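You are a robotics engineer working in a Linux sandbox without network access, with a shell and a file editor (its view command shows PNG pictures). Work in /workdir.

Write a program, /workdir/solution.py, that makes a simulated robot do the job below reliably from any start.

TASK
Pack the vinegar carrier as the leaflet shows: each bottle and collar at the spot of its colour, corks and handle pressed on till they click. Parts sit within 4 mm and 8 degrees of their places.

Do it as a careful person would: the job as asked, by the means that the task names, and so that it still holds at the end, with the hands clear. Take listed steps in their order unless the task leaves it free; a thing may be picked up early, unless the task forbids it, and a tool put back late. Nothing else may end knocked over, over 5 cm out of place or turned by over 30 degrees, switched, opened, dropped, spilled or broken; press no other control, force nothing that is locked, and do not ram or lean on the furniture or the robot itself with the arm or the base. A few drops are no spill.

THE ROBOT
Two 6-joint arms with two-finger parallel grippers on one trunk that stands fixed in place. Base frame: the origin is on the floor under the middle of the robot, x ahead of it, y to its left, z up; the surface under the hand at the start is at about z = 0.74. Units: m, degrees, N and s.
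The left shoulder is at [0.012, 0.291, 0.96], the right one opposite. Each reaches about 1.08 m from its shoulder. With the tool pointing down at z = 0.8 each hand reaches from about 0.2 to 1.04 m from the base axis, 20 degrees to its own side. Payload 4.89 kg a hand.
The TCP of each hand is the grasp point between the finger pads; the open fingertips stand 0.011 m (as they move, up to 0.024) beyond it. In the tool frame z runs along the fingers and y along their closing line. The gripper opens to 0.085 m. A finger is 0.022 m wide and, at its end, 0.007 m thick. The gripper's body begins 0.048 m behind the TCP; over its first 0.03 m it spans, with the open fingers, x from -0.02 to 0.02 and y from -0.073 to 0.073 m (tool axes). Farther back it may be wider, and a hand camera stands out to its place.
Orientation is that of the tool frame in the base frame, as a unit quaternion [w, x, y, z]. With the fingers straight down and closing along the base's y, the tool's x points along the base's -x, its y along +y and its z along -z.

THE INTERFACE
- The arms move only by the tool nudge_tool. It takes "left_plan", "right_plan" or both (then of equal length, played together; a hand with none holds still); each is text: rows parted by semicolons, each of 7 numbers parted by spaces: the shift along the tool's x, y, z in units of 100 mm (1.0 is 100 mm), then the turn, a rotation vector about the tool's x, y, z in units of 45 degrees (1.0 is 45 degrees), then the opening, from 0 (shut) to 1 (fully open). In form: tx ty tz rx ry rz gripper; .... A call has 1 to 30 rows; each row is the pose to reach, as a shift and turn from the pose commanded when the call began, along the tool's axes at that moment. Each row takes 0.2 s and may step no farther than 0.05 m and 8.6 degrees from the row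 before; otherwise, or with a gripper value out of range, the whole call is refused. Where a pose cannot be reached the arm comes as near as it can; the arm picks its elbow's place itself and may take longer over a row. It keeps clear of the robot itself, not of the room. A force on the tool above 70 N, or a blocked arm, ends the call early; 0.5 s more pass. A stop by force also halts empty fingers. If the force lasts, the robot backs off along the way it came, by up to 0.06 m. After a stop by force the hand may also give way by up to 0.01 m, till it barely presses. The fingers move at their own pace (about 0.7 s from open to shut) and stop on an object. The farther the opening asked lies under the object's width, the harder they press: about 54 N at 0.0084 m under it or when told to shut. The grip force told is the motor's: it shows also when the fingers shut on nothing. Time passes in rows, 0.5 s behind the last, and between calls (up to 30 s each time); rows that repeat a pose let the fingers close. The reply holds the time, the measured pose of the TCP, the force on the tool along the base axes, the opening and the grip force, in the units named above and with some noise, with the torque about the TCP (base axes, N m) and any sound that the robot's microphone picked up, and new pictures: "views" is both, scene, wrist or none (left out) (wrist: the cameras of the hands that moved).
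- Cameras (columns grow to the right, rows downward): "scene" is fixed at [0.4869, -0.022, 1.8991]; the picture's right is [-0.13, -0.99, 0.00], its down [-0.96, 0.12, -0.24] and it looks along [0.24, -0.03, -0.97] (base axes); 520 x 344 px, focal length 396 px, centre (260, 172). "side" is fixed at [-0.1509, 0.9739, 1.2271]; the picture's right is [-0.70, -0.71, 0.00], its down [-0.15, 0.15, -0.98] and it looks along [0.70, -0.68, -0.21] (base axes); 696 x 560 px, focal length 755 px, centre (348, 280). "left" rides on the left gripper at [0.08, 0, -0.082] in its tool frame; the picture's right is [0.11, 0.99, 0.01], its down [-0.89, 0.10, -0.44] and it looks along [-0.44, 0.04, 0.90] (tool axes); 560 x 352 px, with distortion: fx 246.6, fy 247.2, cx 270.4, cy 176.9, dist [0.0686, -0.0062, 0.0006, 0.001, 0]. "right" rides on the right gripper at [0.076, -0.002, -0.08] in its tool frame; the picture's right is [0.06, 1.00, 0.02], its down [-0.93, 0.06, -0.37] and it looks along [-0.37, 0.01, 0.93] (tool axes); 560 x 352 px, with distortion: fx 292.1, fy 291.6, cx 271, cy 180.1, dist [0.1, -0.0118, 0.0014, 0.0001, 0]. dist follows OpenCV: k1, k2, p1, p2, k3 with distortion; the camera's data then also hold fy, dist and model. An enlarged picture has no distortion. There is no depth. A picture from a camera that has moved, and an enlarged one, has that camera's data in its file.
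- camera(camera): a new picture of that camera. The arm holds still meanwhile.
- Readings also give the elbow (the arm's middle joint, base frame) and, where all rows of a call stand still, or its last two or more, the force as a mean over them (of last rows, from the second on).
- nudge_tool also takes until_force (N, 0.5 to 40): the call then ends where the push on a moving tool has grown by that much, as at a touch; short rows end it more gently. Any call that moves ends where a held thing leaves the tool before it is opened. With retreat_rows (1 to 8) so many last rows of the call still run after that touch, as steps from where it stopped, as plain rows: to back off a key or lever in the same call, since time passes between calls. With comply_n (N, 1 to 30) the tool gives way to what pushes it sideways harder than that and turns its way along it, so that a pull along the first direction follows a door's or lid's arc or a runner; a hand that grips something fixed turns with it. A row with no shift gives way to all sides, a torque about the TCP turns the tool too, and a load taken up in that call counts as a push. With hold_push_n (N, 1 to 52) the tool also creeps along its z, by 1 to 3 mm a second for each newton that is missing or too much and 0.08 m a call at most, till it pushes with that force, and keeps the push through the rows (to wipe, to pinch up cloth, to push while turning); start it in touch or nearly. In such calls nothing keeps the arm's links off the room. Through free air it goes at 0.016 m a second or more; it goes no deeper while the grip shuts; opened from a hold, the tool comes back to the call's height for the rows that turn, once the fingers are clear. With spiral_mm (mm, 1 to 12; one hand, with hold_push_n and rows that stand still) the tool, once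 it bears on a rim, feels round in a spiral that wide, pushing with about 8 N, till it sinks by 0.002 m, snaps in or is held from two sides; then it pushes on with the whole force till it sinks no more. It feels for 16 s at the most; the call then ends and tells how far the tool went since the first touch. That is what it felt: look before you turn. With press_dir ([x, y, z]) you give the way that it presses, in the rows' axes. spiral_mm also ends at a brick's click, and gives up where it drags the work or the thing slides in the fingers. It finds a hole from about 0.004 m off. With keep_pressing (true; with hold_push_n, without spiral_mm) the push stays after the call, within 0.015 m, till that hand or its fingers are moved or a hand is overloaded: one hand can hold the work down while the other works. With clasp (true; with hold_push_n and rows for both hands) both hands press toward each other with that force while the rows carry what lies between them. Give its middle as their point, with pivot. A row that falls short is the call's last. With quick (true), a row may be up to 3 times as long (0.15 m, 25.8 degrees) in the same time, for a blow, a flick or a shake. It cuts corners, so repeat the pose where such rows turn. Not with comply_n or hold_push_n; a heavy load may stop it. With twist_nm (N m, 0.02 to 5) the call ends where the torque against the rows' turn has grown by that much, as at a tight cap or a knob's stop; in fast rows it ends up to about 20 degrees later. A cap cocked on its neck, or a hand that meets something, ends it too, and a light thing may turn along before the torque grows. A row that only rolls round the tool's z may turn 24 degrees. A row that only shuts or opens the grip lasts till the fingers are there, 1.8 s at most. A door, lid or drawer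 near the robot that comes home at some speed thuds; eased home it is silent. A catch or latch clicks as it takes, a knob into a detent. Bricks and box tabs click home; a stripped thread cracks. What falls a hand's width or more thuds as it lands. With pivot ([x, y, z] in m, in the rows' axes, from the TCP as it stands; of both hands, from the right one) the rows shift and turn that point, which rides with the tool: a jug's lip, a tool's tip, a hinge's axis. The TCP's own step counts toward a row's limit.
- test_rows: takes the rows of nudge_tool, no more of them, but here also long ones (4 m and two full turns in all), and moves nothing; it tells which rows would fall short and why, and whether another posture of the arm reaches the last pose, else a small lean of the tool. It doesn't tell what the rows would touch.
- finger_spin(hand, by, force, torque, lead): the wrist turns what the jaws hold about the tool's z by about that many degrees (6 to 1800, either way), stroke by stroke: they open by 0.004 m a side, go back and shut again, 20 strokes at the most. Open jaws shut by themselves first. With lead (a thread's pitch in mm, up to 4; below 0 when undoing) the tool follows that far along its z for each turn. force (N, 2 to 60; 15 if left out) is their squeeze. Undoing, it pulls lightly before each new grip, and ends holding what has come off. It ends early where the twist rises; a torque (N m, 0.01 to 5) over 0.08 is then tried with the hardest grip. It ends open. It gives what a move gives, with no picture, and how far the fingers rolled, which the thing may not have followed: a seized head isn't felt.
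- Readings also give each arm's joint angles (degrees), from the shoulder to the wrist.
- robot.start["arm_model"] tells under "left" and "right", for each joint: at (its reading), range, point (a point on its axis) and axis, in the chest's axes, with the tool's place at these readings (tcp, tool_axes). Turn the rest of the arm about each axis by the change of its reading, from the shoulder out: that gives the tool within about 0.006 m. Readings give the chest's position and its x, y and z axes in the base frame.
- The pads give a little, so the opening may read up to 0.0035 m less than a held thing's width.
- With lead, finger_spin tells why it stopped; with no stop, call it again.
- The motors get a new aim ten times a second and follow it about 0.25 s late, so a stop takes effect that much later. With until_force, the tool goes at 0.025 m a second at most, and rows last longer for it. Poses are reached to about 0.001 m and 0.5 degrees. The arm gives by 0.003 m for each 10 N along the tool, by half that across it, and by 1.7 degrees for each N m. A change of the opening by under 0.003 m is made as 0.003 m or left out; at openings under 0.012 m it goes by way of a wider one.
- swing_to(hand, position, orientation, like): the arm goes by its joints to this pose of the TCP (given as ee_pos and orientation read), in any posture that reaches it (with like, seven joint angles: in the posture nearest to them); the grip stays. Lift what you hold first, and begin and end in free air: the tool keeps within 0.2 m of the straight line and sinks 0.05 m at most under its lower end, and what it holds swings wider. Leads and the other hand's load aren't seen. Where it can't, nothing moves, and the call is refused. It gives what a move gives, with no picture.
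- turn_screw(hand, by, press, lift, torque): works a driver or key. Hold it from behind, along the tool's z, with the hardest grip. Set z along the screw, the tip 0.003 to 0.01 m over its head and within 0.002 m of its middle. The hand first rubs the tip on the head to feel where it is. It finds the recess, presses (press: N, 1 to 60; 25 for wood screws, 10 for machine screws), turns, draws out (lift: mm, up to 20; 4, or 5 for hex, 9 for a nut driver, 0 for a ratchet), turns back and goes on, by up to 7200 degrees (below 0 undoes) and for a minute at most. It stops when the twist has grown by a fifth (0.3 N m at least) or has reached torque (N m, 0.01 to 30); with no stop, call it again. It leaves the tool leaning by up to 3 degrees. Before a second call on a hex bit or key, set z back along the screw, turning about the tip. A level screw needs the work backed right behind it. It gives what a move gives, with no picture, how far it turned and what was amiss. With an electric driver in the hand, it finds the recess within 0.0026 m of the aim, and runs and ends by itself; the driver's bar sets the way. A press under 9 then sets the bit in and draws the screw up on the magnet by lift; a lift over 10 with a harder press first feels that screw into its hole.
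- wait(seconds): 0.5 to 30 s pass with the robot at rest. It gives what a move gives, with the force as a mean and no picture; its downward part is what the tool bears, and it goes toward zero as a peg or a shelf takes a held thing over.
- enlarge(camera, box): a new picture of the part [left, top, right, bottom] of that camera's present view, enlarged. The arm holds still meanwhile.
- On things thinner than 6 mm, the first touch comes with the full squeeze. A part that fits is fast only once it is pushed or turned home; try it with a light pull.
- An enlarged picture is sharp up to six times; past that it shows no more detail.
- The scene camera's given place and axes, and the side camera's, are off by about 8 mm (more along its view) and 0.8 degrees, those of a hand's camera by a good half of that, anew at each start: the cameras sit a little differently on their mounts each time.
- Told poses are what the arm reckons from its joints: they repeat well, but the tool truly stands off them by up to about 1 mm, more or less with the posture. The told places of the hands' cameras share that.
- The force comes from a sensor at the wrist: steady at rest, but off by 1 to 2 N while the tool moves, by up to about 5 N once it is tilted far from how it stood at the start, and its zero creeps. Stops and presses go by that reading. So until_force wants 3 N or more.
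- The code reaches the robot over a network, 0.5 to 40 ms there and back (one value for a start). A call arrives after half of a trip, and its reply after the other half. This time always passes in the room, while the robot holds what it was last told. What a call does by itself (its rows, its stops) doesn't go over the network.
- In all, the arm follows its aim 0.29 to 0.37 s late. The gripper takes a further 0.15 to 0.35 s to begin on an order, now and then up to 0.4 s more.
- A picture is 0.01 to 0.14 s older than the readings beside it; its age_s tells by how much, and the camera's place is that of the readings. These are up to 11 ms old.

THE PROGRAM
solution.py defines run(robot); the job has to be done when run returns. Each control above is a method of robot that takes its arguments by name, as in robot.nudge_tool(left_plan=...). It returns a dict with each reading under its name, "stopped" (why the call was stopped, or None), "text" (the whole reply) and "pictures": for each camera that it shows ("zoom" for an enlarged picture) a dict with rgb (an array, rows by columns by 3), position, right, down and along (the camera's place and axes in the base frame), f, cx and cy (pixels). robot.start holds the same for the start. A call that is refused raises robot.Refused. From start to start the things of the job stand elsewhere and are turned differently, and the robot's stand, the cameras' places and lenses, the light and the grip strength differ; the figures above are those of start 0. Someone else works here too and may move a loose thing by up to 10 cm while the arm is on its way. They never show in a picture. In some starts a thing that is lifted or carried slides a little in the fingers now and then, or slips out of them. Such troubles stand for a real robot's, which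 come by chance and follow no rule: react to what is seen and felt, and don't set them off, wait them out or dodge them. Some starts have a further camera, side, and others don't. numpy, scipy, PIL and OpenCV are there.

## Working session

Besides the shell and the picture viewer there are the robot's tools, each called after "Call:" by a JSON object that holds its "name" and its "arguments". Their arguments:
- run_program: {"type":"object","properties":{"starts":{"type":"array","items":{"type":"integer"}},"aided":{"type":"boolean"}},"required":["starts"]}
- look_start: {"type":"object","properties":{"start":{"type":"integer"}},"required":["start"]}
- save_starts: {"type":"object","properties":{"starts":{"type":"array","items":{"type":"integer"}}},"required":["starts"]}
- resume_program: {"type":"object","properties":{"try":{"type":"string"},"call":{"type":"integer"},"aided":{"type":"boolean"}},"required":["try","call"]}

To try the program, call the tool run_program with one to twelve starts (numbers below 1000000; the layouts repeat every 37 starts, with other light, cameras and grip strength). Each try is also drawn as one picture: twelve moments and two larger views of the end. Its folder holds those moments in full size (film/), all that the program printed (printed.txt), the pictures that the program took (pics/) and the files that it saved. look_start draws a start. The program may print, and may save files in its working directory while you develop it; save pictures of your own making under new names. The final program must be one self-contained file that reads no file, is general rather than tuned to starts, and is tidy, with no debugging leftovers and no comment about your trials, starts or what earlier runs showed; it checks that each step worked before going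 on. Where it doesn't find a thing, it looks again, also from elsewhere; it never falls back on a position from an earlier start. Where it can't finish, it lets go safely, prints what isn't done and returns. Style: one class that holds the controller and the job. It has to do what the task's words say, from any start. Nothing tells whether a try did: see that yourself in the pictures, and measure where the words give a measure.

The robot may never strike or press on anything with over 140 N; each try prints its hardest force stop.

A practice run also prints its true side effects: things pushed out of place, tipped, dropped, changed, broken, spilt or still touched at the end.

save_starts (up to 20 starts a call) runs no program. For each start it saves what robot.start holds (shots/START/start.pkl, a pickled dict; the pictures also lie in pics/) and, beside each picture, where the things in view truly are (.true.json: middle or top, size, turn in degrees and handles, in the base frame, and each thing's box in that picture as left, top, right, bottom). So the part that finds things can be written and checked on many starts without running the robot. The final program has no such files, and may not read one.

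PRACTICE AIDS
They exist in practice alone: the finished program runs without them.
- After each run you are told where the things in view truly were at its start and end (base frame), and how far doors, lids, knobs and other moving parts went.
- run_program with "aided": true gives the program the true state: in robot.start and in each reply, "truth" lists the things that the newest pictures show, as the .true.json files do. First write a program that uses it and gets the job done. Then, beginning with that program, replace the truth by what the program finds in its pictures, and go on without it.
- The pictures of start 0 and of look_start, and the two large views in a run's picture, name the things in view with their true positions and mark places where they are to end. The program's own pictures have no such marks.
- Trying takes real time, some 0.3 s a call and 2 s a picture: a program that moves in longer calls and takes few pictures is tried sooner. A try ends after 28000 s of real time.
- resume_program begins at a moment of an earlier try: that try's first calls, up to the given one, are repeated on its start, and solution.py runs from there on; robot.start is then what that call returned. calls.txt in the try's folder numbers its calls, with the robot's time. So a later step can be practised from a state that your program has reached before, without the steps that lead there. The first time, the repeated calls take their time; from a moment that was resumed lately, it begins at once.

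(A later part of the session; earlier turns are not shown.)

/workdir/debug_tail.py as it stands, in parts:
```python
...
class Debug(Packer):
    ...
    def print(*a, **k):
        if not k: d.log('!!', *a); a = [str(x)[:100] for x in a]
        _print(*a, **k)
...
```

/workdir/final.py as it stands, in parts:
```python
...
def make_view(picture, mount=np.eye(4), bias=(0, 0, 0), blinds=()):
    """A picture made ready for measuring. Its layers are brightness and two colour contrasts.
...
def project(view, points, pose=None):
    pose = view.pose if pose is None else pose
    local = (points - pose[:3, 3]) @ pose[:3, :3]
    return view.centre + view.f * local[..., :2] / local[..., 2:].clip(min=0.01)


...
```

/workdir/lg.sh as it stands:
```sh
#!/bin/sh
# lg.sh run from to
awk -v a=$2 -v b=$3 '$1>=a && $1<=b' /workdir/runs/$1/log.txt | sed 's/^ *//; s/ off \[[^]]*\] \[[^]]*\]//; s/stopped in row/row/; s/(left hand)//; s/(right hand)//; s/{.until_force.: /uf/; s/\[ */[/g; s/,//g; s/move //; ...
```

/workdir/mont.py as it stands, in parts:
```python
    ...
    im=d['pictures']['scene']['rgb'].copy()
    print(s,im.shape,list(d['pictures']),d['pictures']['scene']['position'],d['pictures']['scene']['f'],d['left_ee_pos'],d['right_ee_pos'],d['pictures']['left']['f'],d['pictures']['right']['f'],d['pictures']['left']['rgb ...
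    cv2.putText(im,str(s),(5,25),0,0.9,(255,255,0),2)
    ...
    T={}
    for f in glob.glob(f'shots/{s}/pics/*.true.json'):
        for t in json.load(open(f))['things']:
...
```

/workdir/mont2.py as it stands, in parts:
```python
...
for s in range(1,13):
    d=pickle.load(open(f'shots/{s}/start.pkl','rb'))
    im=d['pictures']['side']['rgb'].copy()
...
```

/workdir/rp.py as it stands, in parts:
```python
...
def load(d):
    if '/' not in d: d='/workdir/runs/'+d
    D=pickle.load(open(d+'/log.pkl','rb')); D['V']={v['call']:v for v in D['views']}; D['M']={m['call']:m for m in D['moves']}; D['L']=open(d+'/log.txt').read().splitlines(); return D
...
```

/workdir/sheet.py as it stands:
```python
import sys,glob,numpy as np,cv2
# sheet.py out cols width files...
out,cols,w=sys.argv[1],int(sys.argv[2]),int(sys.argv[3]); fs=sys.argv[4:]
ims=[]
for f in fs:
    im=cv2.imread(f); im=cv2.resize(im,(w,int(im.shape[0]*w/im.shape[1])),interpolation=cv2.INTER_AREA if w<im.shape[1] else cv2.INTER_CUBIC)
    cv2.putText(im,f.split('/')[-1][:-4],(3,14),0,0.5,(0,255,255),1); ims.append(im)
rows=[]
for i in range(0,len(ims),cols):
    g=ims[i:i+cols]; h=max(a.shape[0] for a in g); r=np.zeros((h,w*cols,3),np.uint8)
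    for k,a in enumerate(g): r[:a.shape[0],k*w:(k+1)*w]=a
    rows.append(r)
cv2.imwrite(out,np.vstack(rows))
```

```bash
cd /workdir && ./lg.sh 011_start5 16 26 | cut -c1-200; ./lg.sh 019_start42 15 26 | cut -c1-200; python3 sheet.py v/a.jpg 2 800 shots/5/pics/*side.png shots/19/pics/*scene.png runs/022_start56/film/02_101s.png shots/5/pics/*scene.png 2>&1 | tail -2; ls shots/5/pics shots/19/pics
```

```text
16 M scene cork True sup 0.84 sh 1.00 [453.2 -178.7 740. ] d [-0.8 -5.8] err [-4.8 -8.7 -9.1] tilt 0
17 l 15 [580.3 0.7 1040.6] F [0.4 -0.3 0.3] op 0.0/0.0 g 67 
18 l 7 [579.6 0. 793.7] F [0.4 0.4 0.2] op 0.0/0.0 g 67 
19 l 25 [584.4 -4.3 778.2] F [0.5 -0.1 1.7] op 0.0/0.0 g 67 uf4} row 13 : the arm was blocked (forearm on something outside) 
20 l 7 [584.9 -4.1 1040.6] F [-0.2 -0.3 -0.5] op 0.0/0.0 g 67 
21 l 1 [584.7 -4.1 1054.6] F [0.0 0.1 -0.6] op 85.2/85.0 g 0 
22 l 6 [637.8 210. 1054.5] F [0.5 -0.4 0.1] op 85.2/85.0 g 0 
23 M left carrier True sup 0.75 sh 1.00 [641.6 209.5 754.7] d [4.4 -0.2] err [4.6 0.5 6.4] tilt 0 yaw 0.1
24 l 19 [635. 147.3 1074.4] F [0.3 0.0 -0.1] op 85.2/85.0 g 0 
26 l 12 [625.1 288. 1055. ] F [0.4 -0.3 0.2] op 85.2/85.0 g 0 
15 M scene cork True sup 0.67/0.66 sh 1.00 [446.6 -168.9 740. ] d [-2.6 -1.4] err [-11.4 1.1 -9.1] tilt 0
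16 l 14 [559.9 0.9 1040.2] F [-0.8 0.8 1.2] op 0.0/0.0 g 26.0 
17 l 6 [560. 0.5 803.8] F [0.1 0.5 1.4] op 0.0/0.0 g 25.6 
18 l 28 [563. -11.1 789.2] F [-0.9 0.0 0.6] op 0.0/0.0 g 25.3 uf4} row 16 : the arm was blocked (forearm on something outside) 
19 l 7 [562.6 -10.5 1040.2] F [0.0 0.4 0.9] op 0.0/0.0 g 25.8 
20 l 2 [619.9 -39.5 1039.8] F [-0.6 0.6 0.1] op 0.0/0.0 g 26.1 
21 l 6 [620.2 -39.9 803.9] F [-0.6 0.5 0.6] op 0.0/0.0 g 25.1 
22 l 28 [620.2 -39.5 773.7] F [-1.0 0.4 2.0] op 0.0/0.0 g 25.5 uf4} row 14 : touch 
23 l 7 [620. -40. 1039.7] F [-0.3 0.8 0.4] op 0.0/0.0 g 25.6 
24 l 7 [630.5 216. 1049.8] F [0.2 -0.1 1.0] op 85.2/85.0 g 0.1 
25 ** moved cork stopper [560. -32. 763.] by 81 tilt 0
25 M left carrier True sup 0.78/0.77 sh 1.00 [639.7 211.7 749.7] d [8.5 -4.1] err [0.7 1.7 1.5] tilt 0 yaw 0.1
26 l 1 [630.5 215.8 1069.6] F [0.3 0.7 0.3] op 85.2/85.0 g 0.1 
shots/19/pics:
000_left.json
000_left.png
000_left.true.json
000_right.json
000_right.png
000_right.true.json
000_scene.json
000_scene.png
000_scene.true.json
000_side.json
000_side.png
000_side.true.json

shots/5/pics:
000_left.json
000_left.png
000_left.true.json
000_right.json
000_right.png
000_right.true.json
000_scene.json
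000_scene.png
000_scene.true.json
000_side.json
000_side.png
000_side.true.json
```

View /workdir/v/a.jpg

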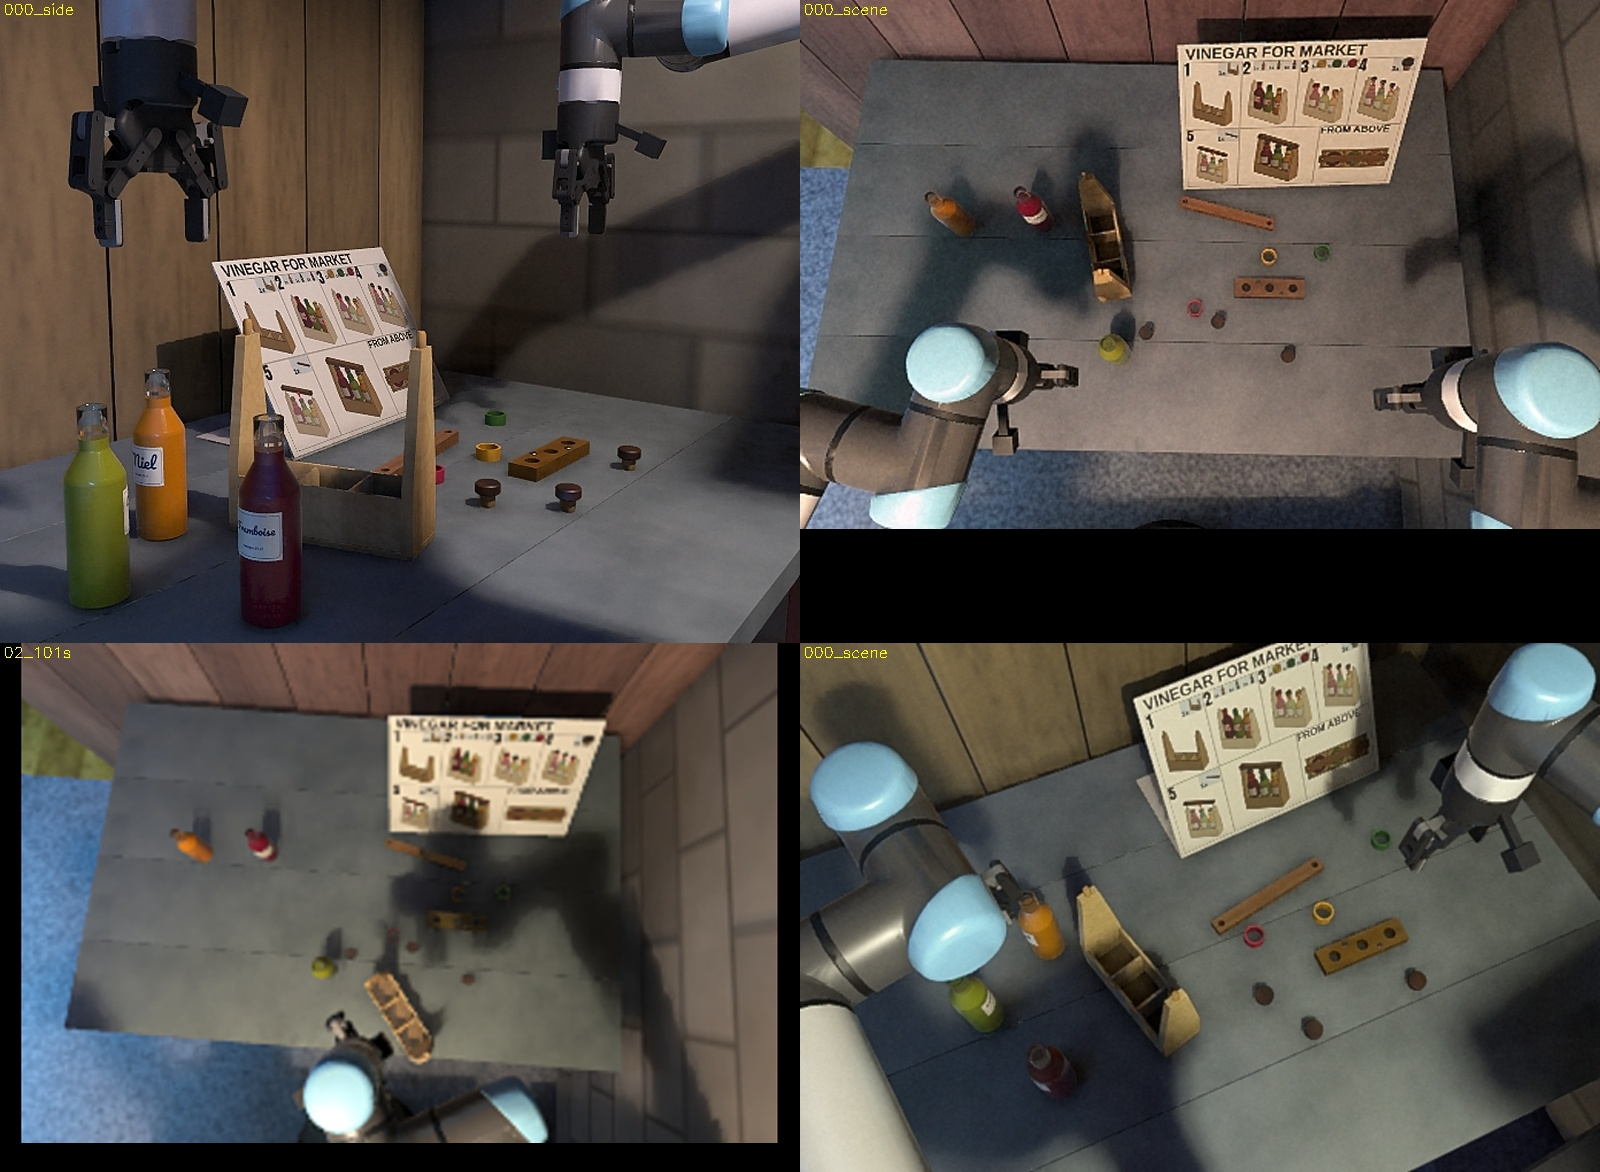

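```bash
cd /workdir && cat rp.py && cat debug_tail.py | head -150 && python3 -c "
import json
d=json.load(open('shots/19/pics/000_scene.true.json'))
print([t.get('name') for t in (d if isinstance(d,list) else d.get('things',d))])
"
```

```text
"""offline replay helpers"""
import pickle,glob,re
exec(open('/workdir/final.py').read())
np.set_printoptions(precision=2,suppress=True,linewidth=200)
def runs(tag): return sorted(glob.glob(f'/workdir/runs/{tag}_start*'),key=lambda d:int(d.split('start')[1]))
def load(d):
    if '/' not in d: d='/workdir/runs/'+d
    D=pickle.load(open(d+'/log.pkl','rb')); D['V']={v['call']:v for v in D['views']}; D['M']={m['call']:m for m in D['moves']}; D['L']=open(d+'/log.txt').read().splitlines(); return D
def view_of(v):
    p=dict(v['pic']); p['rgb']=cv2.imdecode(p['rgb'],1)
    return make_view(p,v['mount'],v['bias'],[] if v['tool'] is None else placed(finger_bodies(v['opening']),v['tool']))
def things_of(v):
    T=[]
    for n,p,s,k,se in v['things']:
        t=make_thing(n.split()[-1], n.split()[0] if ' ' in n else None); t.pose,t.scale,t.known,t.seated=p,s,k,se; T.append(t)
    return T
def packer_at(D,call,tips={}):
    """a Packer with the things as they were at that picture"""
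    st=pickle.load(open('/workdir/shots/0/start.pkl','rb'))
    P=Packer(SimpleNamespace(start=st,Refused=KeyError)); v=D['V'][call]; P.table=v['table']
    for t,(n,p,s,k,se) in zip(P.things,v['things']): t.pose,t.scale,t.known,t.seated=p,s,k,se
    first=[w for w in D['views'] if all(t[1] is not None for t in w['things'])][0]
    P.on_table+=[t[1][:3,3] for t in first['things'][2:]]
    for h in P.hands:
        h.calibrated=True; m=[m for m in D['moves'] if m['hand']==h.name and m['call']<=call]
        if m: h.aim=m[-1]['goal']
    P.order=COLOURS; P.front=1
    return P


# ======================= development only
import pickle, time, traceback
np.set_printoptions(precision=1, suppress=True, linewidth=200)
_fit = fit
_last = {}
def fit(views, *a, **k):
    r = _fit(views, *a, **k); _last.update(r=r, views=views, args=a); return r
_best_of = best_of
def best_of(results):
    r = _best_of(results); _last['r'] = r; return r
_identify = identify
def identify(view, models, *a, **k):
    keep = dict(_last); r = _identify(view, models, *a, **k)
    if 'rough' not in k: _last.update(keep)
    return r
_make_view = make_view
def make_view(picture, *a, **k):
    v = _make_view(picture, *a, **k); v.picture = picture; return v
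_N = {'red bottle': 'rasp', 'green bottle': 'tarr', 'yellow bottle': 'honey', 'red collar': 'red neck', 'green collar': 'green neck', 'yellow collar': 'yellow neck'}
class Debug(Packer):
    def __init__(s, robot):
        s.f = open('log.txt', 'w'); s.moves = []; s.views = []; s.n = 0; s.calls = 0; s.truth = []; s.seen = {}; s.brought = []; s.spoiled = []
        for name in ('camera', 'enlarge', 'nudge_tool'):
            def wrap(fn):
                def g(**k):
                    r = fn(**k); s.calls += 1
                    if r.get('pictures') and r.get('truth') is not None: s.truth = r['truth']; s.watch()
                    return r
                return g
            setattr(robot, name, wrap(getattr(robot, name)))
        super().__init__(robot)
    def watch(s):
        held = [apply(s.tool(h) @ h.grip, h.held.model.middle * h.held.scale) for h in s.hands if h.held]
        for x in s.truth:
            c = np.array(x['centre']); old = s.seen.setdefault(x['name'], [])
            d = min([length(c - o) for o in old], default=0)
            if d > 0.004 and len(old) >= (3 if 'cork' in x['name'] else 1) and not any(length(c - h) < 0.01 for h in held) and not any(t.known and length(c - apply(t.pose, t.model.middle * t.scale)) < 0.004 for t in s.things):
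                s.log('** moved', x['name'], c * 1000, 'by %.0f' % (d * 1000), 'tilt', x.get('tilt'))
            if d > 0.004 or not old: old.append(c)
    def log(s, *a):
        print('%3d %5.1f' % (s.calls, s.now['clock']), *a, file=s.f, flush=True)
    def err(s, t, pose):
        T = [x for x in s.truth if _N.get(t.name, t.name) in x['name']]
        if not T: return ''
        c = apply(pose, t.model.middle * t.scale); x = min(T, key=lambda x: length(c - x['centre']))
        return 'err %s tilt %s' % ((c - x['centre']) * 1000, x.get('tilt')) + ('' if t.model.round else ' yaw %.1f' % wrapped(heading_of(pose) - x['yaw'], 180))
    def draw(s, tag):
        r = _last['r']
        for k, v in enumerate(_last['views']):
            im = (v.rgb * 1.3).clip(0, 255).astype(np.uint8).copy()
            if len(r.shown) == len(_last['views']):
                e = r.shown[k]; ok = e.clear * (np.abs(e.off) < np.maximum(0.0006 * e.density, 1)) > 0.5
                for p, o in zip(e.pixels, ok): cv2.circle(im, (int(p[0] * 16), int(p[1] * 16)), 20, (0, 255, 255) if o else (255, 0, 255), -1, cv2.LINE_AA, 4)
            cv2.imwrite('m%03d_%s%s.jpg' % (s.calls, tag.replace(' ', '_'), k or ''), im[..., ::-1])
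    def look(s, camera, points=None):
        v = super().look(camera, points)
        p = dict(v.picture); p['rgb'] = cv2.imencode('.png', np.asarray(p['rgb']))[1]
        s.views.append(dict(call=s.calls, cam=camera.name, pic=p, mount=camera.mount, bias=camera.bias, truth=s.truth, table=s.table,
                            tool=None if camera is s.scene else s.tool(camera), opening=s.now.get(camera.name + '_opening'), grip=getattr(camera, 'grip', None),
                            things=[(t.name, t.pose, t.scale, t.known, t.seated) for t in s.things]))
        return v
    def play(s, hand, poses, **o):
        before = hand.aim; r = super().play(hand, poses, **o); n = s.now; h = hand.name
        s.moves.append(dict(call=s.calls, hand=h, step=inverse(before) @ poses[-1], told=s.tool(hand), goal=poses[-1], rows=len(poses), stopped=n['stopped'], o=o, held=hand.held and hand.held.kind, force=n[h + '_wrist_force']))
        t = s.tool(hand)
        s.log('  move', h[0], len(poses), t[:3, 3] * 1000, 'off', (t - poses[-1])[:3, 3] * 1000, turn_of(t @ inverse(poses[-1])), 'F', n[h + '_wrist_force'], 'op %.1f/%.1f g %.1f' % (n[h + '_opening'] * 1000, hand.opening * 1000, n[h + '_grip_force']), o or '', n.get('heard') or '',
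              (n['stopped'] or '')[:150].replace('the force on the tool changed by as much as was asked', 'touch').split('; the comm')[0], 'REACH' if 'reach' in n['text'] else '')
        return r
    def measure(s, camera, thing, doubt, guess=None):
        g = thing.pose if guess is None else guess
        ok = super().measure(camera, thing, doubt, guess); r = _last['r']
        s.log('measure', camera.name, thing.name, ok, 'sup %.2f/%.2f sh %.2f' % (r.support, r.weakest, r.share) + ' TIP %.0f' % tilt_of(r.model.frame) * r.model.tipped, r.pose[:3, 3] * 1000, 'd', (r.pose - g)[:2, 3] * 1000, s.err(thing, r.pose)); s.draw(thing.name)
        return ok
    def note_grip(s, hand, tag, g):
        r = hand.seeming; t = hand.held; m = t.model.middle * t.scale; G = hand.grip; l = _last['r']; s0 = s.seeming0.grip
        s.log(tag, t.name, 'sup %.2f/%.2f sh %.2f' % (l.support, l.weakest, l.share), apply(G, m) * 1000, 'd', (apply(G, m) - apply(g, m)) * 1000, 'raw', (apply(l.grip, m) - apply(s0, m)) * 1000, '%.1f' % turn_of(l.grip @ inverse(s0))[1], s.err(t, s.tool(hand) @ G)); s.draw('held ' + t.name)
    def grip(s, hand, thing):
        g = grip_for(s.tool(hand), thing); super().grip(hand, thing); s.seeming0 = hand.seeming; s.note_grip(hand, 'took', g)
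    def check_grip(s, hand):
        g = hand.grip; ok = super().check_grip(hand); s.note_grip(hand, 'grip', g); return ok
    def read_label(s, hand, bottle):
        ok = super().read_label(hand, bottle); T = [x for x in s.truth if _N[bottle.name] in x['name']]
        s.log('label', bottle.name, ok, round(wrapped(heading_of(bottle.pose) - T[0]['yaw'] + 90)) if T and ok else ''); return ok
    def calibrate(s, hand):
        try: super().calibrate(hand)
        finally:
            r = _last['r']; s.draw('calib')
            s.log('calib', hand.name, 'sup %.2f' % r.support, 'scale %.4f' % r.scale, r.mount[:3, 3] * 1000, turn_of(r.mount), 'table %.4f' % s.table, hand.bias * 1000, s.scene.bias * 1000, s.front, s.order, s.err(s.carrier, r.pose))
    def pack(s, part):
        s.log('== pack', part.name); super().pack(part)
    def bring_near(s, thing):
        s.log('== bring', thing.name); s.brought.append(thing.kind); super().bring_near(thing)
    def carry(s, hand, tool):
        t = hand.held
        if SABOTAGE and t.kind not in s.spoiled and t.kind != 'carrier':
            s.spoiled.append(t.kind); rng = np.random.default_rng(int(s.table * 1e6) + len(t.kind))
            tilt = {'bottle': rng.choice([0, 25, 30]), 'collar': rng.choice([85]), 'cork': rng.choice([0, 50, 85, 85]), 'handle': 0}[t.kind]
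            up = 0.03 if t.kind == 'bottle' else 0.05 if tilt < 70 else 0.045
            if t.kind in SABOTAGE and (tilt < 40 or clearance(hand, leaned(shifted(hand.aim, (0, 0, up)), heading_of(hand.aim) + 180, tilt), 0.05, s.obstacles(t, 0.04)) > 0.02):
                start = shifted(hand.aim, (0, 0, up)); s.go(hand, start, leaned(start, heading_of(start) + 180, tilt), pace=0.025)
                o = hand.opening; s.log('@@ drop', t.name, tilt); s.brought.append('drop-%s-%d' % (t.kind, tilt))
                hand.held = None; s.set_fingers(hand, 0.085); s.go(hand, shifted(hand.aim, (0, 0, 0.05)), shifted(start, (0, 0, 0.06))); s.set_fingers(hand, o); hand.held = t
                raise RuntimeError('dropped')
        super().carry(hand, tool)
SABOTAGE = ('bottle', 'collar', 'cork')
def run(robot):
    global print
    d = Debug(robot); _print = print
    def print(*a, **k):
        if not k: d.log('!!', *a); a = [str(x)[:100] for x in a]
        _print(*a, **k)
    try: d.run()
    except Exception: traceback.print_exc()
    robot.camera(camera='scene'); T = d.truth; C = [x for x in T if 'carrier' in x['name']]
    if C and d.order:
        C = C[0]; s = d.carrier.scale; P = pose_of(C['centre'], (0, 0, heading_of(d.carrier.pose))); o = []
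        for t in d.parts:
            c = d.place_of(t)[:3, 3]; X = [x for x in T if _N.get(t.name, t.name) in x['name']]
            if not X: o.append('?'); continue
            x = min(X, key=lambda x: length(c - x['centre'])); b = t if t.kind == 'bottle' else t.base
            w = np.array([0 if t.kind == 'handle' else (d.order.index(b.colour) - 1) * 62, 0, {'bottle': 94, 'collar': 150, 'cork': 178, 'handle': 212.5}[t.kind] - 110.5]) * s
            o.append('%.1f' % length(apply(inverse(P), x['centre']) * 1000 - w) + ('/%d' % wrapped(x['yaw'] - C['yaw']) if t.kind == 'bottle' else '') + (' T%d' % x['tilt'] if x['tilt'] > 2 else ''))
        _print('off', *o)
    print('calls', d.calls, 'clock', d.now['clock'], 'cpu %.0f' % time.process_time(), *d.brought)
    pickle.dump(dict(moves=d.moves, views=d.views), open('log.pkl', 'wb'))
['bottle carrier', 'raspberry vinegar bottle', 'red neck collar', 'tarragon vinegar bottle', 'green neck collar', 'honey vinegar bottle', 'yellow neck collar', 'cork stopper', 'cork stopper', 'cork stopper', 'oak handle']
```

```bash
cd /workdir && cat src/a_shapes.py
```

```text
"""Packs the vinegar carrier: bottles, collars, corks, handle.

Things are found by fitting their outlines to the edges in the pictures: first in the
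scene camera, then from close by in the hand cameras, whose mounts are measured on the
carrier. Lengths are in metres and angles in degrees; a pose is a 4 x 4 matrix.
"""
from contextlib import suppress
from copy import copy
from itertools import islice, permutations, product
from types import SimpleNamespace

import cv2
import numpy as np
from scipy.spatial import ConvexHull, cKDTree
from scipy.spatial.transform import Rotation

MM = 0.001
COLOURS = ("red", "green", "yellow")

# Proportions of the kit; its common scale is measured at each start.
FLOOR, WALL, POST_TOP, PEG_TOP = 8 * MM, 61 * MM, 204.5 * MM, 221 * MM
CELL_PITCH, POST_AT = 62 * MM, 96.5 * MM
BOTTLE_RADIUS, BOTTLE_HEIGHT, COLLAR_SEAT = 26 * MM, 172 * MM, 134 * MM
LABEL_RADIUS, LABEL_HEIGHTS, LABEL_ARC = 26.5 * MM, (56 * MM, 98 * MM), 108
CORK_STEM = 16 * MM


# ---------------------------------------------------------------- poses

def pose_of(place=(0, 0, 0), turn=(0, 0, 0)):
    """Pose from a position and a rotation vector."""
    pose = np.eye(4)
    pose[:3, :3] = cv2.Rodrigues(np.radians(np.asarray(turn, float)))[0]
    pose[:3, 3] = place
    return pose


def inverse(pose):
    return np.linalg.inv(pose)


def apply(pose, points):
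    return np.asarray(points) @ pose[:3, :3].T + pose[:3, 3]


def shifted(pose, shift):
    return pose_of(shift) @ pose


def at_height(pose, z):
    return shifted(pose, (0, 0, z - pose[2, 3]))


def turned_about(pose, point, turn):
    return pose_of(point, turn) @ shifted(pose, -point)


def turned_in_place(pose, turn):
    return turned_about(pose, pose[:3, 3], turn)


def turn_of(pose):
    return Rotation.from_matrix(pose[:3, :3]).as_rotvec(degrees=True)


def bearing(vector):
    return float(np.degrees(np.arctan2(vector[1], vector[0])))


def toward(angle):
    return np.array([np.cos(np.radians(angle)), np.sin(np.radians(angle)), 0.0])


def wrapped(angle, period=360):
    return (angle + period / 2) % period - period / 2


def heading_of(pose):
    return bearing(pose[:3, 1]) - 90


def tilt_of(pose):
    return float(np.degrees(np.arccos(np.clip(pose[2, 2], -1, 1))))


def length(vectors):
    return np.linalg.norm(vectors, axis=-1)


def apart(a, b):
    """Level distance between two poses."""
    return float(length(a[:2, 3] - b[:2, 3]))


def unit(vectors):
    return vectors / (length(vectors)[..., None] + 1e-12)


def grid(xs, ys):
    return np.array([(x, y, 0.0) for x in xs for y in ys])


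def disc(radius, step):
    """Level offsets on a grid within a radius, nearest first."""
    ticks = np.arange(-(radius // step), radius // step + 1) * step
    offsets = grid(ticks, ticks)
    offsets = offsets[length(offsets) <= radius + 1e-9]
    return offsets[np.argsort(length(offsets), kind="stable")]


# ---------------------------------------------------------------- shapes (built in mm)

def solid(corners):
    """Convex body, as its corners and its bounding planes."""
    corners = np.asarray(corners, float) * MM
    planes = np.unique(ConvexHull(corners).equations.round(7), axis=0)
    return SimpleNamespace(corners=corners, planes=planes)


def block(xs, ys, zs):
    return solid([(x, y, z) for x in xs for y in ys for z in zs])


def ring(radius, z, x=0.0, count=36):
    """Points and tangents of a level circle."""
    angles = np.arange(count) * 2 * np.pi / count
    cos, sin = np.cos(angles), np.sin(angles)
    return np.c_[x + radius * cos, radius * sin, z + 0 * cos, -sin, cos, 0 * cos]


def polyline(*corners, step=5.0):
    """Points and tangents along straight edges."""
    parts = []
    for a, b in zip(np.array(corners[:-1], float), np.array(corners[1:], float)):
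        count = max(3, int(length(b - a) / step))
        along = (np.arange(count)[:, None] + 1) / (count + 1)
        parts.append(np.c_[a + along * (b - a), np.tile(unit(b - a), (count, 1))])
    return np.vstack(parts)


def turned(*profile, x=0.0):
    """Convex body of revolution from (radius, z) pairs."""
    return solid(np.vstack([ring(radius, z, x, 20)[:, :3] for radius, z in profile]))


def placed(bodies, pose, scale=1.0):
    """The bodies of a shape in the base frame."""
    result = []
    for body in bodies:
        normals = body.planes[:, :3] @ pose[:3, :3].T
        result.append(SimpleNamespace(corners=apply(pose, body.corners * scale),
                                      planes=np.c_[normals, body.planes[:, 3] * scale - normals @ pose[:3, 3]]))
    return result


def shape(solids, edges, skin, flanks=(), turns=(0,), grip=(0, 0), frame=np.eye(4)):
    """A thing's model.

    solids, edges, skin: its bodies, its sharp edges, and points that bear its colour
    flanks: conical faces (x, lower radius, lower z, upper radius, upper z, samples)
    turns: the ways in which it may be turned on the table
    grip: its width between the pads, and the pads' height over its foot
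    frame: where its own axes are, if it lies tipped over
    """
    corners = np.vstack([body.corners for body in solids])
    middle, half = (corners.min(0) + corners.max(0)) / 2, np.ptp(corners, axis=0) / 2
    around = middle * (1, 1, 0) + ring(1.3, 0, count=16)[:, :3].clip(-1, 1) * (half + 0.015)
    edges, skin = np.vstack(edges) * [MM, MM, MM, 1, 1, 1], np.vstack(skin)[:, :3] * MM
    return SimpleNamespace(solids=solids, edges=edges, flanks=flanks, skin=skin, around=around,
                           points=np.vstack([edges[::2, :3], skin]), turns=turns, round=len(turns) == 1,
                           corners=corners, middle=middle, half=half, radius=length(corners - middle).max(),
                           width=grip[0] * MM, pad=grip[1] * MM, frame=frame, tipped=tilt_of(frame) > 1, cargo=[])


def tipped(model, tip, turns, grip):
    """A model as it lies after tipping over."""
    corners = apply(pose_of(turn=tip), model.corners)
    frame = pose_of(-corners.min(0) - np.ptp(corners, axis=0) * (0.5, 0.5, 0), tip)
    solids = placed(model.solids, frame)
    edges = np.c_[apply(frame, model.edges[:, :3]) / MM, model.edges[:, 3:] @ frame[:3, :3].T]
    body = solids[0].corners / MM
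    skin = [body.mean(0) + part * (body[::3] - body.mean(0)) for part in (0.25, 0.5, 0.75)]
    return shape(solids, [edges], skin, model.flanks, turns, grip, frame)


def carrier_shape():
    top, rim = 204.5, 61
    gable = [(-33.3, 0), (-33.7, 67), (-13.9, top), (13.9, top), (33.7, 67), (33.3, 0)]
    solids, edges, skin, flanks = [block((-102.5, 102.5), (-33.3, 33.3), (0, 8))], [], [], []
    for side in (-1, 1):
        inner, outer, peg = side * 90.5, side * 102.5, side * 96.5
        wall, divider = (side * 29.6, side * 33.7), (side * 29.5, side * 33.4)
        solids += [solid([(x, y, z) for x in (inner, outer) for y, z in gable]),
                   block((-inner, inner), wall, (8, rim)),
                   block(divider, (-29.6, 29.6), (0, 59.5)),
                   turned((5, top), (5, 218), (3.5, 221), x=peg)]
        edges += [polyline(*[(outer, y, z) for y, z in gable + gable[:1]]),
                  polyline(*[(inner, y, z) for y, z in gable[1:-1]]),
                  polyline((-outer, side * 33.3, 0), (outer, side * 33.3, 0), step=8),
                  ring(3.5, 221, peg, 10)]
        edges += [polyline((inner, y, top), (outer, y, top)) for y in (-13.9, 13.9)]
        edges += [polyline((-inner, y, rim), (inner, y, rim)) for y in wall]
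        edges += [polyline((x, -29.6, 59.5), (x, 29.6, 59.5)) for x in divider]
        skin += [polyline((-inner, side * 31, rim), (inner, side * 31, rim), step=25),
                 polyline((peg, 0, 40), (peg, 0, top), step=25)]
        flanks.append((peg, 5, top, 5, 218, 3))
    return shape(solids, edges, skin, flanks, range(0, 180, 6), grip=(12, 181))


def bottle_shape():
    body, shoulder, neck, foot, top = 26, 110.5, 12.5, 136, 172
    return shape([turned((body, 0), (body, shoulder), (neck, foot)), turned((neck, foot), (neck, top))],
                 [ring(neck, top), ring(10.5, top), ring(body, shoulder), ring(body, 2, count=16)],
                 [ring(21, 121, count=16)],
                 [(0, body, 10, body, shoulder, 12), (0, body, shoulder, neck, foot, 4),
                  (0, neck, foot, neck, top, 8)], grip=(25, 156))


def collar_shape():
    return shape([turned((16.5, 0), (16.5, 16))], [ring(radius, z) for radius in (16.5, 13.5) for z in (0, 16)],
                 [ring(15, 16, count=16)], [(0, 16.5, 0, 16.5, 16, 4)], grip=(33, 14))


def cork_shape():
    return shape([turned((15, 17), (15, 26), (13.5, 28)), turned((9, 0), (9, 17))],
                 [ring(15, 26), ring(15, 17), ring(13.5, 28, count=18), ring(9, 0, count=18)],
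                 [ring(10, 28, count=10), ring(4, 28, count=4)],
                 [(0, 15, 17, 15, 26, 3), (0, 9, 0, 9, 17, 5)], grip=(30, 24))


def leaflet_shape():
    sheet = [(-210, 0, 4), (210, 0, 4), (210, 148, 261), (-210, 148, 261)]
    return shape([solid(sheet + [(x, y, 0) for x in (-210, 210) for y in (0, 190)])],
                 [polyline(*sheet, sheet[0], step=12)],
                 [polyline((-210, 148 * up, 4 + 257 * up), (210, 148 * up, 4 + 257 * up), step=25)
                  for up in np.linspace(0.03, 0.97, 10)], turns=range(-140, -39, 4))


def bar_shape(half_length, half_width, height, holes, hole_radius):
    corners = [(-half_length, -half_width), (half_length, -half_width),
               (half_length, half_width), (-half_length, half_width)]
    edges = [ring(hole_radius, height, x, 20) for x in holes]
    for index, (a, b) in enumerate(zip(corners, corners[1:] + corners[:1])):
        edges += [polyline((*a, height), (*b, height), step=2.5 if index % 2 else 6),
                  polyline((*a, height), (*a, 0), (*b, 0), step=8)]
    skin = [polyline((-half_length, y, height), (half_length, y, height), step=18)
            for y in (-0.6 * half_width, 0.6 * half_width)]
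    return shape([block((-half_length, half_length), (-half_width, half_width), (0, height))],
                 edges, skin, turns=range(0, 180, 6), grip=(2 * half_width, 14))


SHAPES = {"carrier": carrier_shape(), "bottle": bottle_shape(), "collar": collar_shape(),
          "cork": cork_shape(), "handle": bar_shape(108.5, 12, 16, (-96.5, 96.5), 5.3),
          "rack": bar_shape(74.5, 20, 20, (-49.7, 0, 49.7), 9.5), "leaflet": leaflet_shape()}
TIPPED = {"bottle": [tipped(SHAPES["bottle"], (0, 90, 0), range(0, 360, 6), (52, 72))],
          "collar": [tipped(SHAPES["collar"], (0, 90, 0), range(0, 180, 12), (33, 8))],
          "cork": [tipped(SHAPES["cork"], (0, tip, 0), range(0, 360, step), (30, 24))
                   for tip, step in ((69, 15), (90, 15), (180, 360))]}
LOOKALIKES = {"collar": SHAPES["cork"], "cork": SHAPES["collar"]}


def hidden(points, eye, bodies):
    """Which points have one of the bodies between them and the eye."""
    result = np.zeros(len(points), bool)
    for body in bodies:
        outside = points @ body.planes[:, :3].T + body.planes[:, 3] + 0.15 * MM
        rate = (eye - points) @ body.planes[:, :3].T + 1e-12
        crossing = -outside / rate
        enters = np.where(rate < 0, crossing, 0).max(1).clip(min=0)
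        leaves = np.where(rate > 0, crossing, 1).min(1).clip(max=1)
        result |= enters < leaves
    return result


def gap_to(points, bodies):
    """About how far each point lies from the nearest body."""
    gaps = [(points @ body.planes[:, :3].T + body.planes[:, 3]).max(-1) for body in bodies]
    return np.min([np.ones(points.shape[:-1]), *gaps], 0)


def outline(model, eye):
    """Points and tangents of the edges that show from the eye, all in the shape's frame."""
    parts, own_eye = [model.edges], apply(inverse(model.frame), eye)
    for *cone, count in model.flanks:
        x, r0, z0, r1, z1 = np.array(cone) * MM
        off = own_eye[:2] - (x, 0)
        cosine = (r0 + (r1 - r0) * (own_eye[2] - z0) / (z1 - z0)) / (length(off) + 1e-9)
        if abs(cosine) < 0.9:
            for side in (-1, 1):
                out = toward(bearing(off) + side * np.degrees(np.arccos(cosine)))
                a, b = apply(model.frame, [out * r0 + (x, 0, z0), out * r1 + (x, 0, z1)])
                along = (np.arange(count)[:, None] + 0.5) / count
                parts.append(np.c_[a + along * (b - a), np.tile(unit(b - a), (count, 1))])
    edges = np.vstack(parts)
    edges = edges[length(np.cross(edges[:, 3:], unit(eye - edges[:, :3]))) > 0.15]
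    return edges[~hidden(edges[:, :3], eye, model.solids + model.cargo)]
```

```bash
cd /workdir && cat > u1.py <<'E'
exec(open('rp.py').read())
import json
out=[]
for s in range(20):
    st=pickle.load(open(f'shots/{s}/start.pkl','rb')); v=make_view(st['pictures']['scene'])
    T=[]
    for f in glob.glob(f'shots/{s}/pics/*.true.json'):
        d=json.load(open(f)); T+=d if isinstance(d,list) else d['things']
    pts=np.array([t['centre'] for t in T]+[st['left_ee_pos'],st['right_ee_pos']])[:,:2]
    xs=np.arange(1.1,0.3,-0.0035); ys=np.arange(0.7,-0.7,-0.0035)
    P=np.stack([*np.meshgrid(xs,ys,indexing='ij'),np.full((len(xs),len(ys)),0.74)],-1)
    px=project(v,P.reshape(-1,3)).reshape(len(xs),len(ys),2).astype(np.float32)
    im=(cv2.remap(np.asarray(st['pictures']['scene']['rgb']),px[...,0],px[...,1],1)*1.4).clip(0,255).astype(np.uint8)
    eq=ConvexHull(pts).equations; d=(P[...,:2]@eq[:,:2].T+eq[:,2]).max(-1)
    im[np.abs(d-0.04)<0.002]=(255,0,255)
    for p in pts[-2:]: cv2.circle(im,(int((0.7-p[1])/0.0035),int((1.1-p[0])/0.0035)),3,(0,255,255),-1)
    im[int((1.1-0.48)/0.0035),::4]=(255,255,0)
    cv2.putText(im,str(s),(3,14),0,0.5,(255,255,0)); out.append(im)
cv2.imwrite('v/a.jpg',np.vstack([np.hstack(out[i:i+4]) for i in range(0,20,4)])[...,::-1])
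E
python3 u1.py
```

```text
(no output)
```

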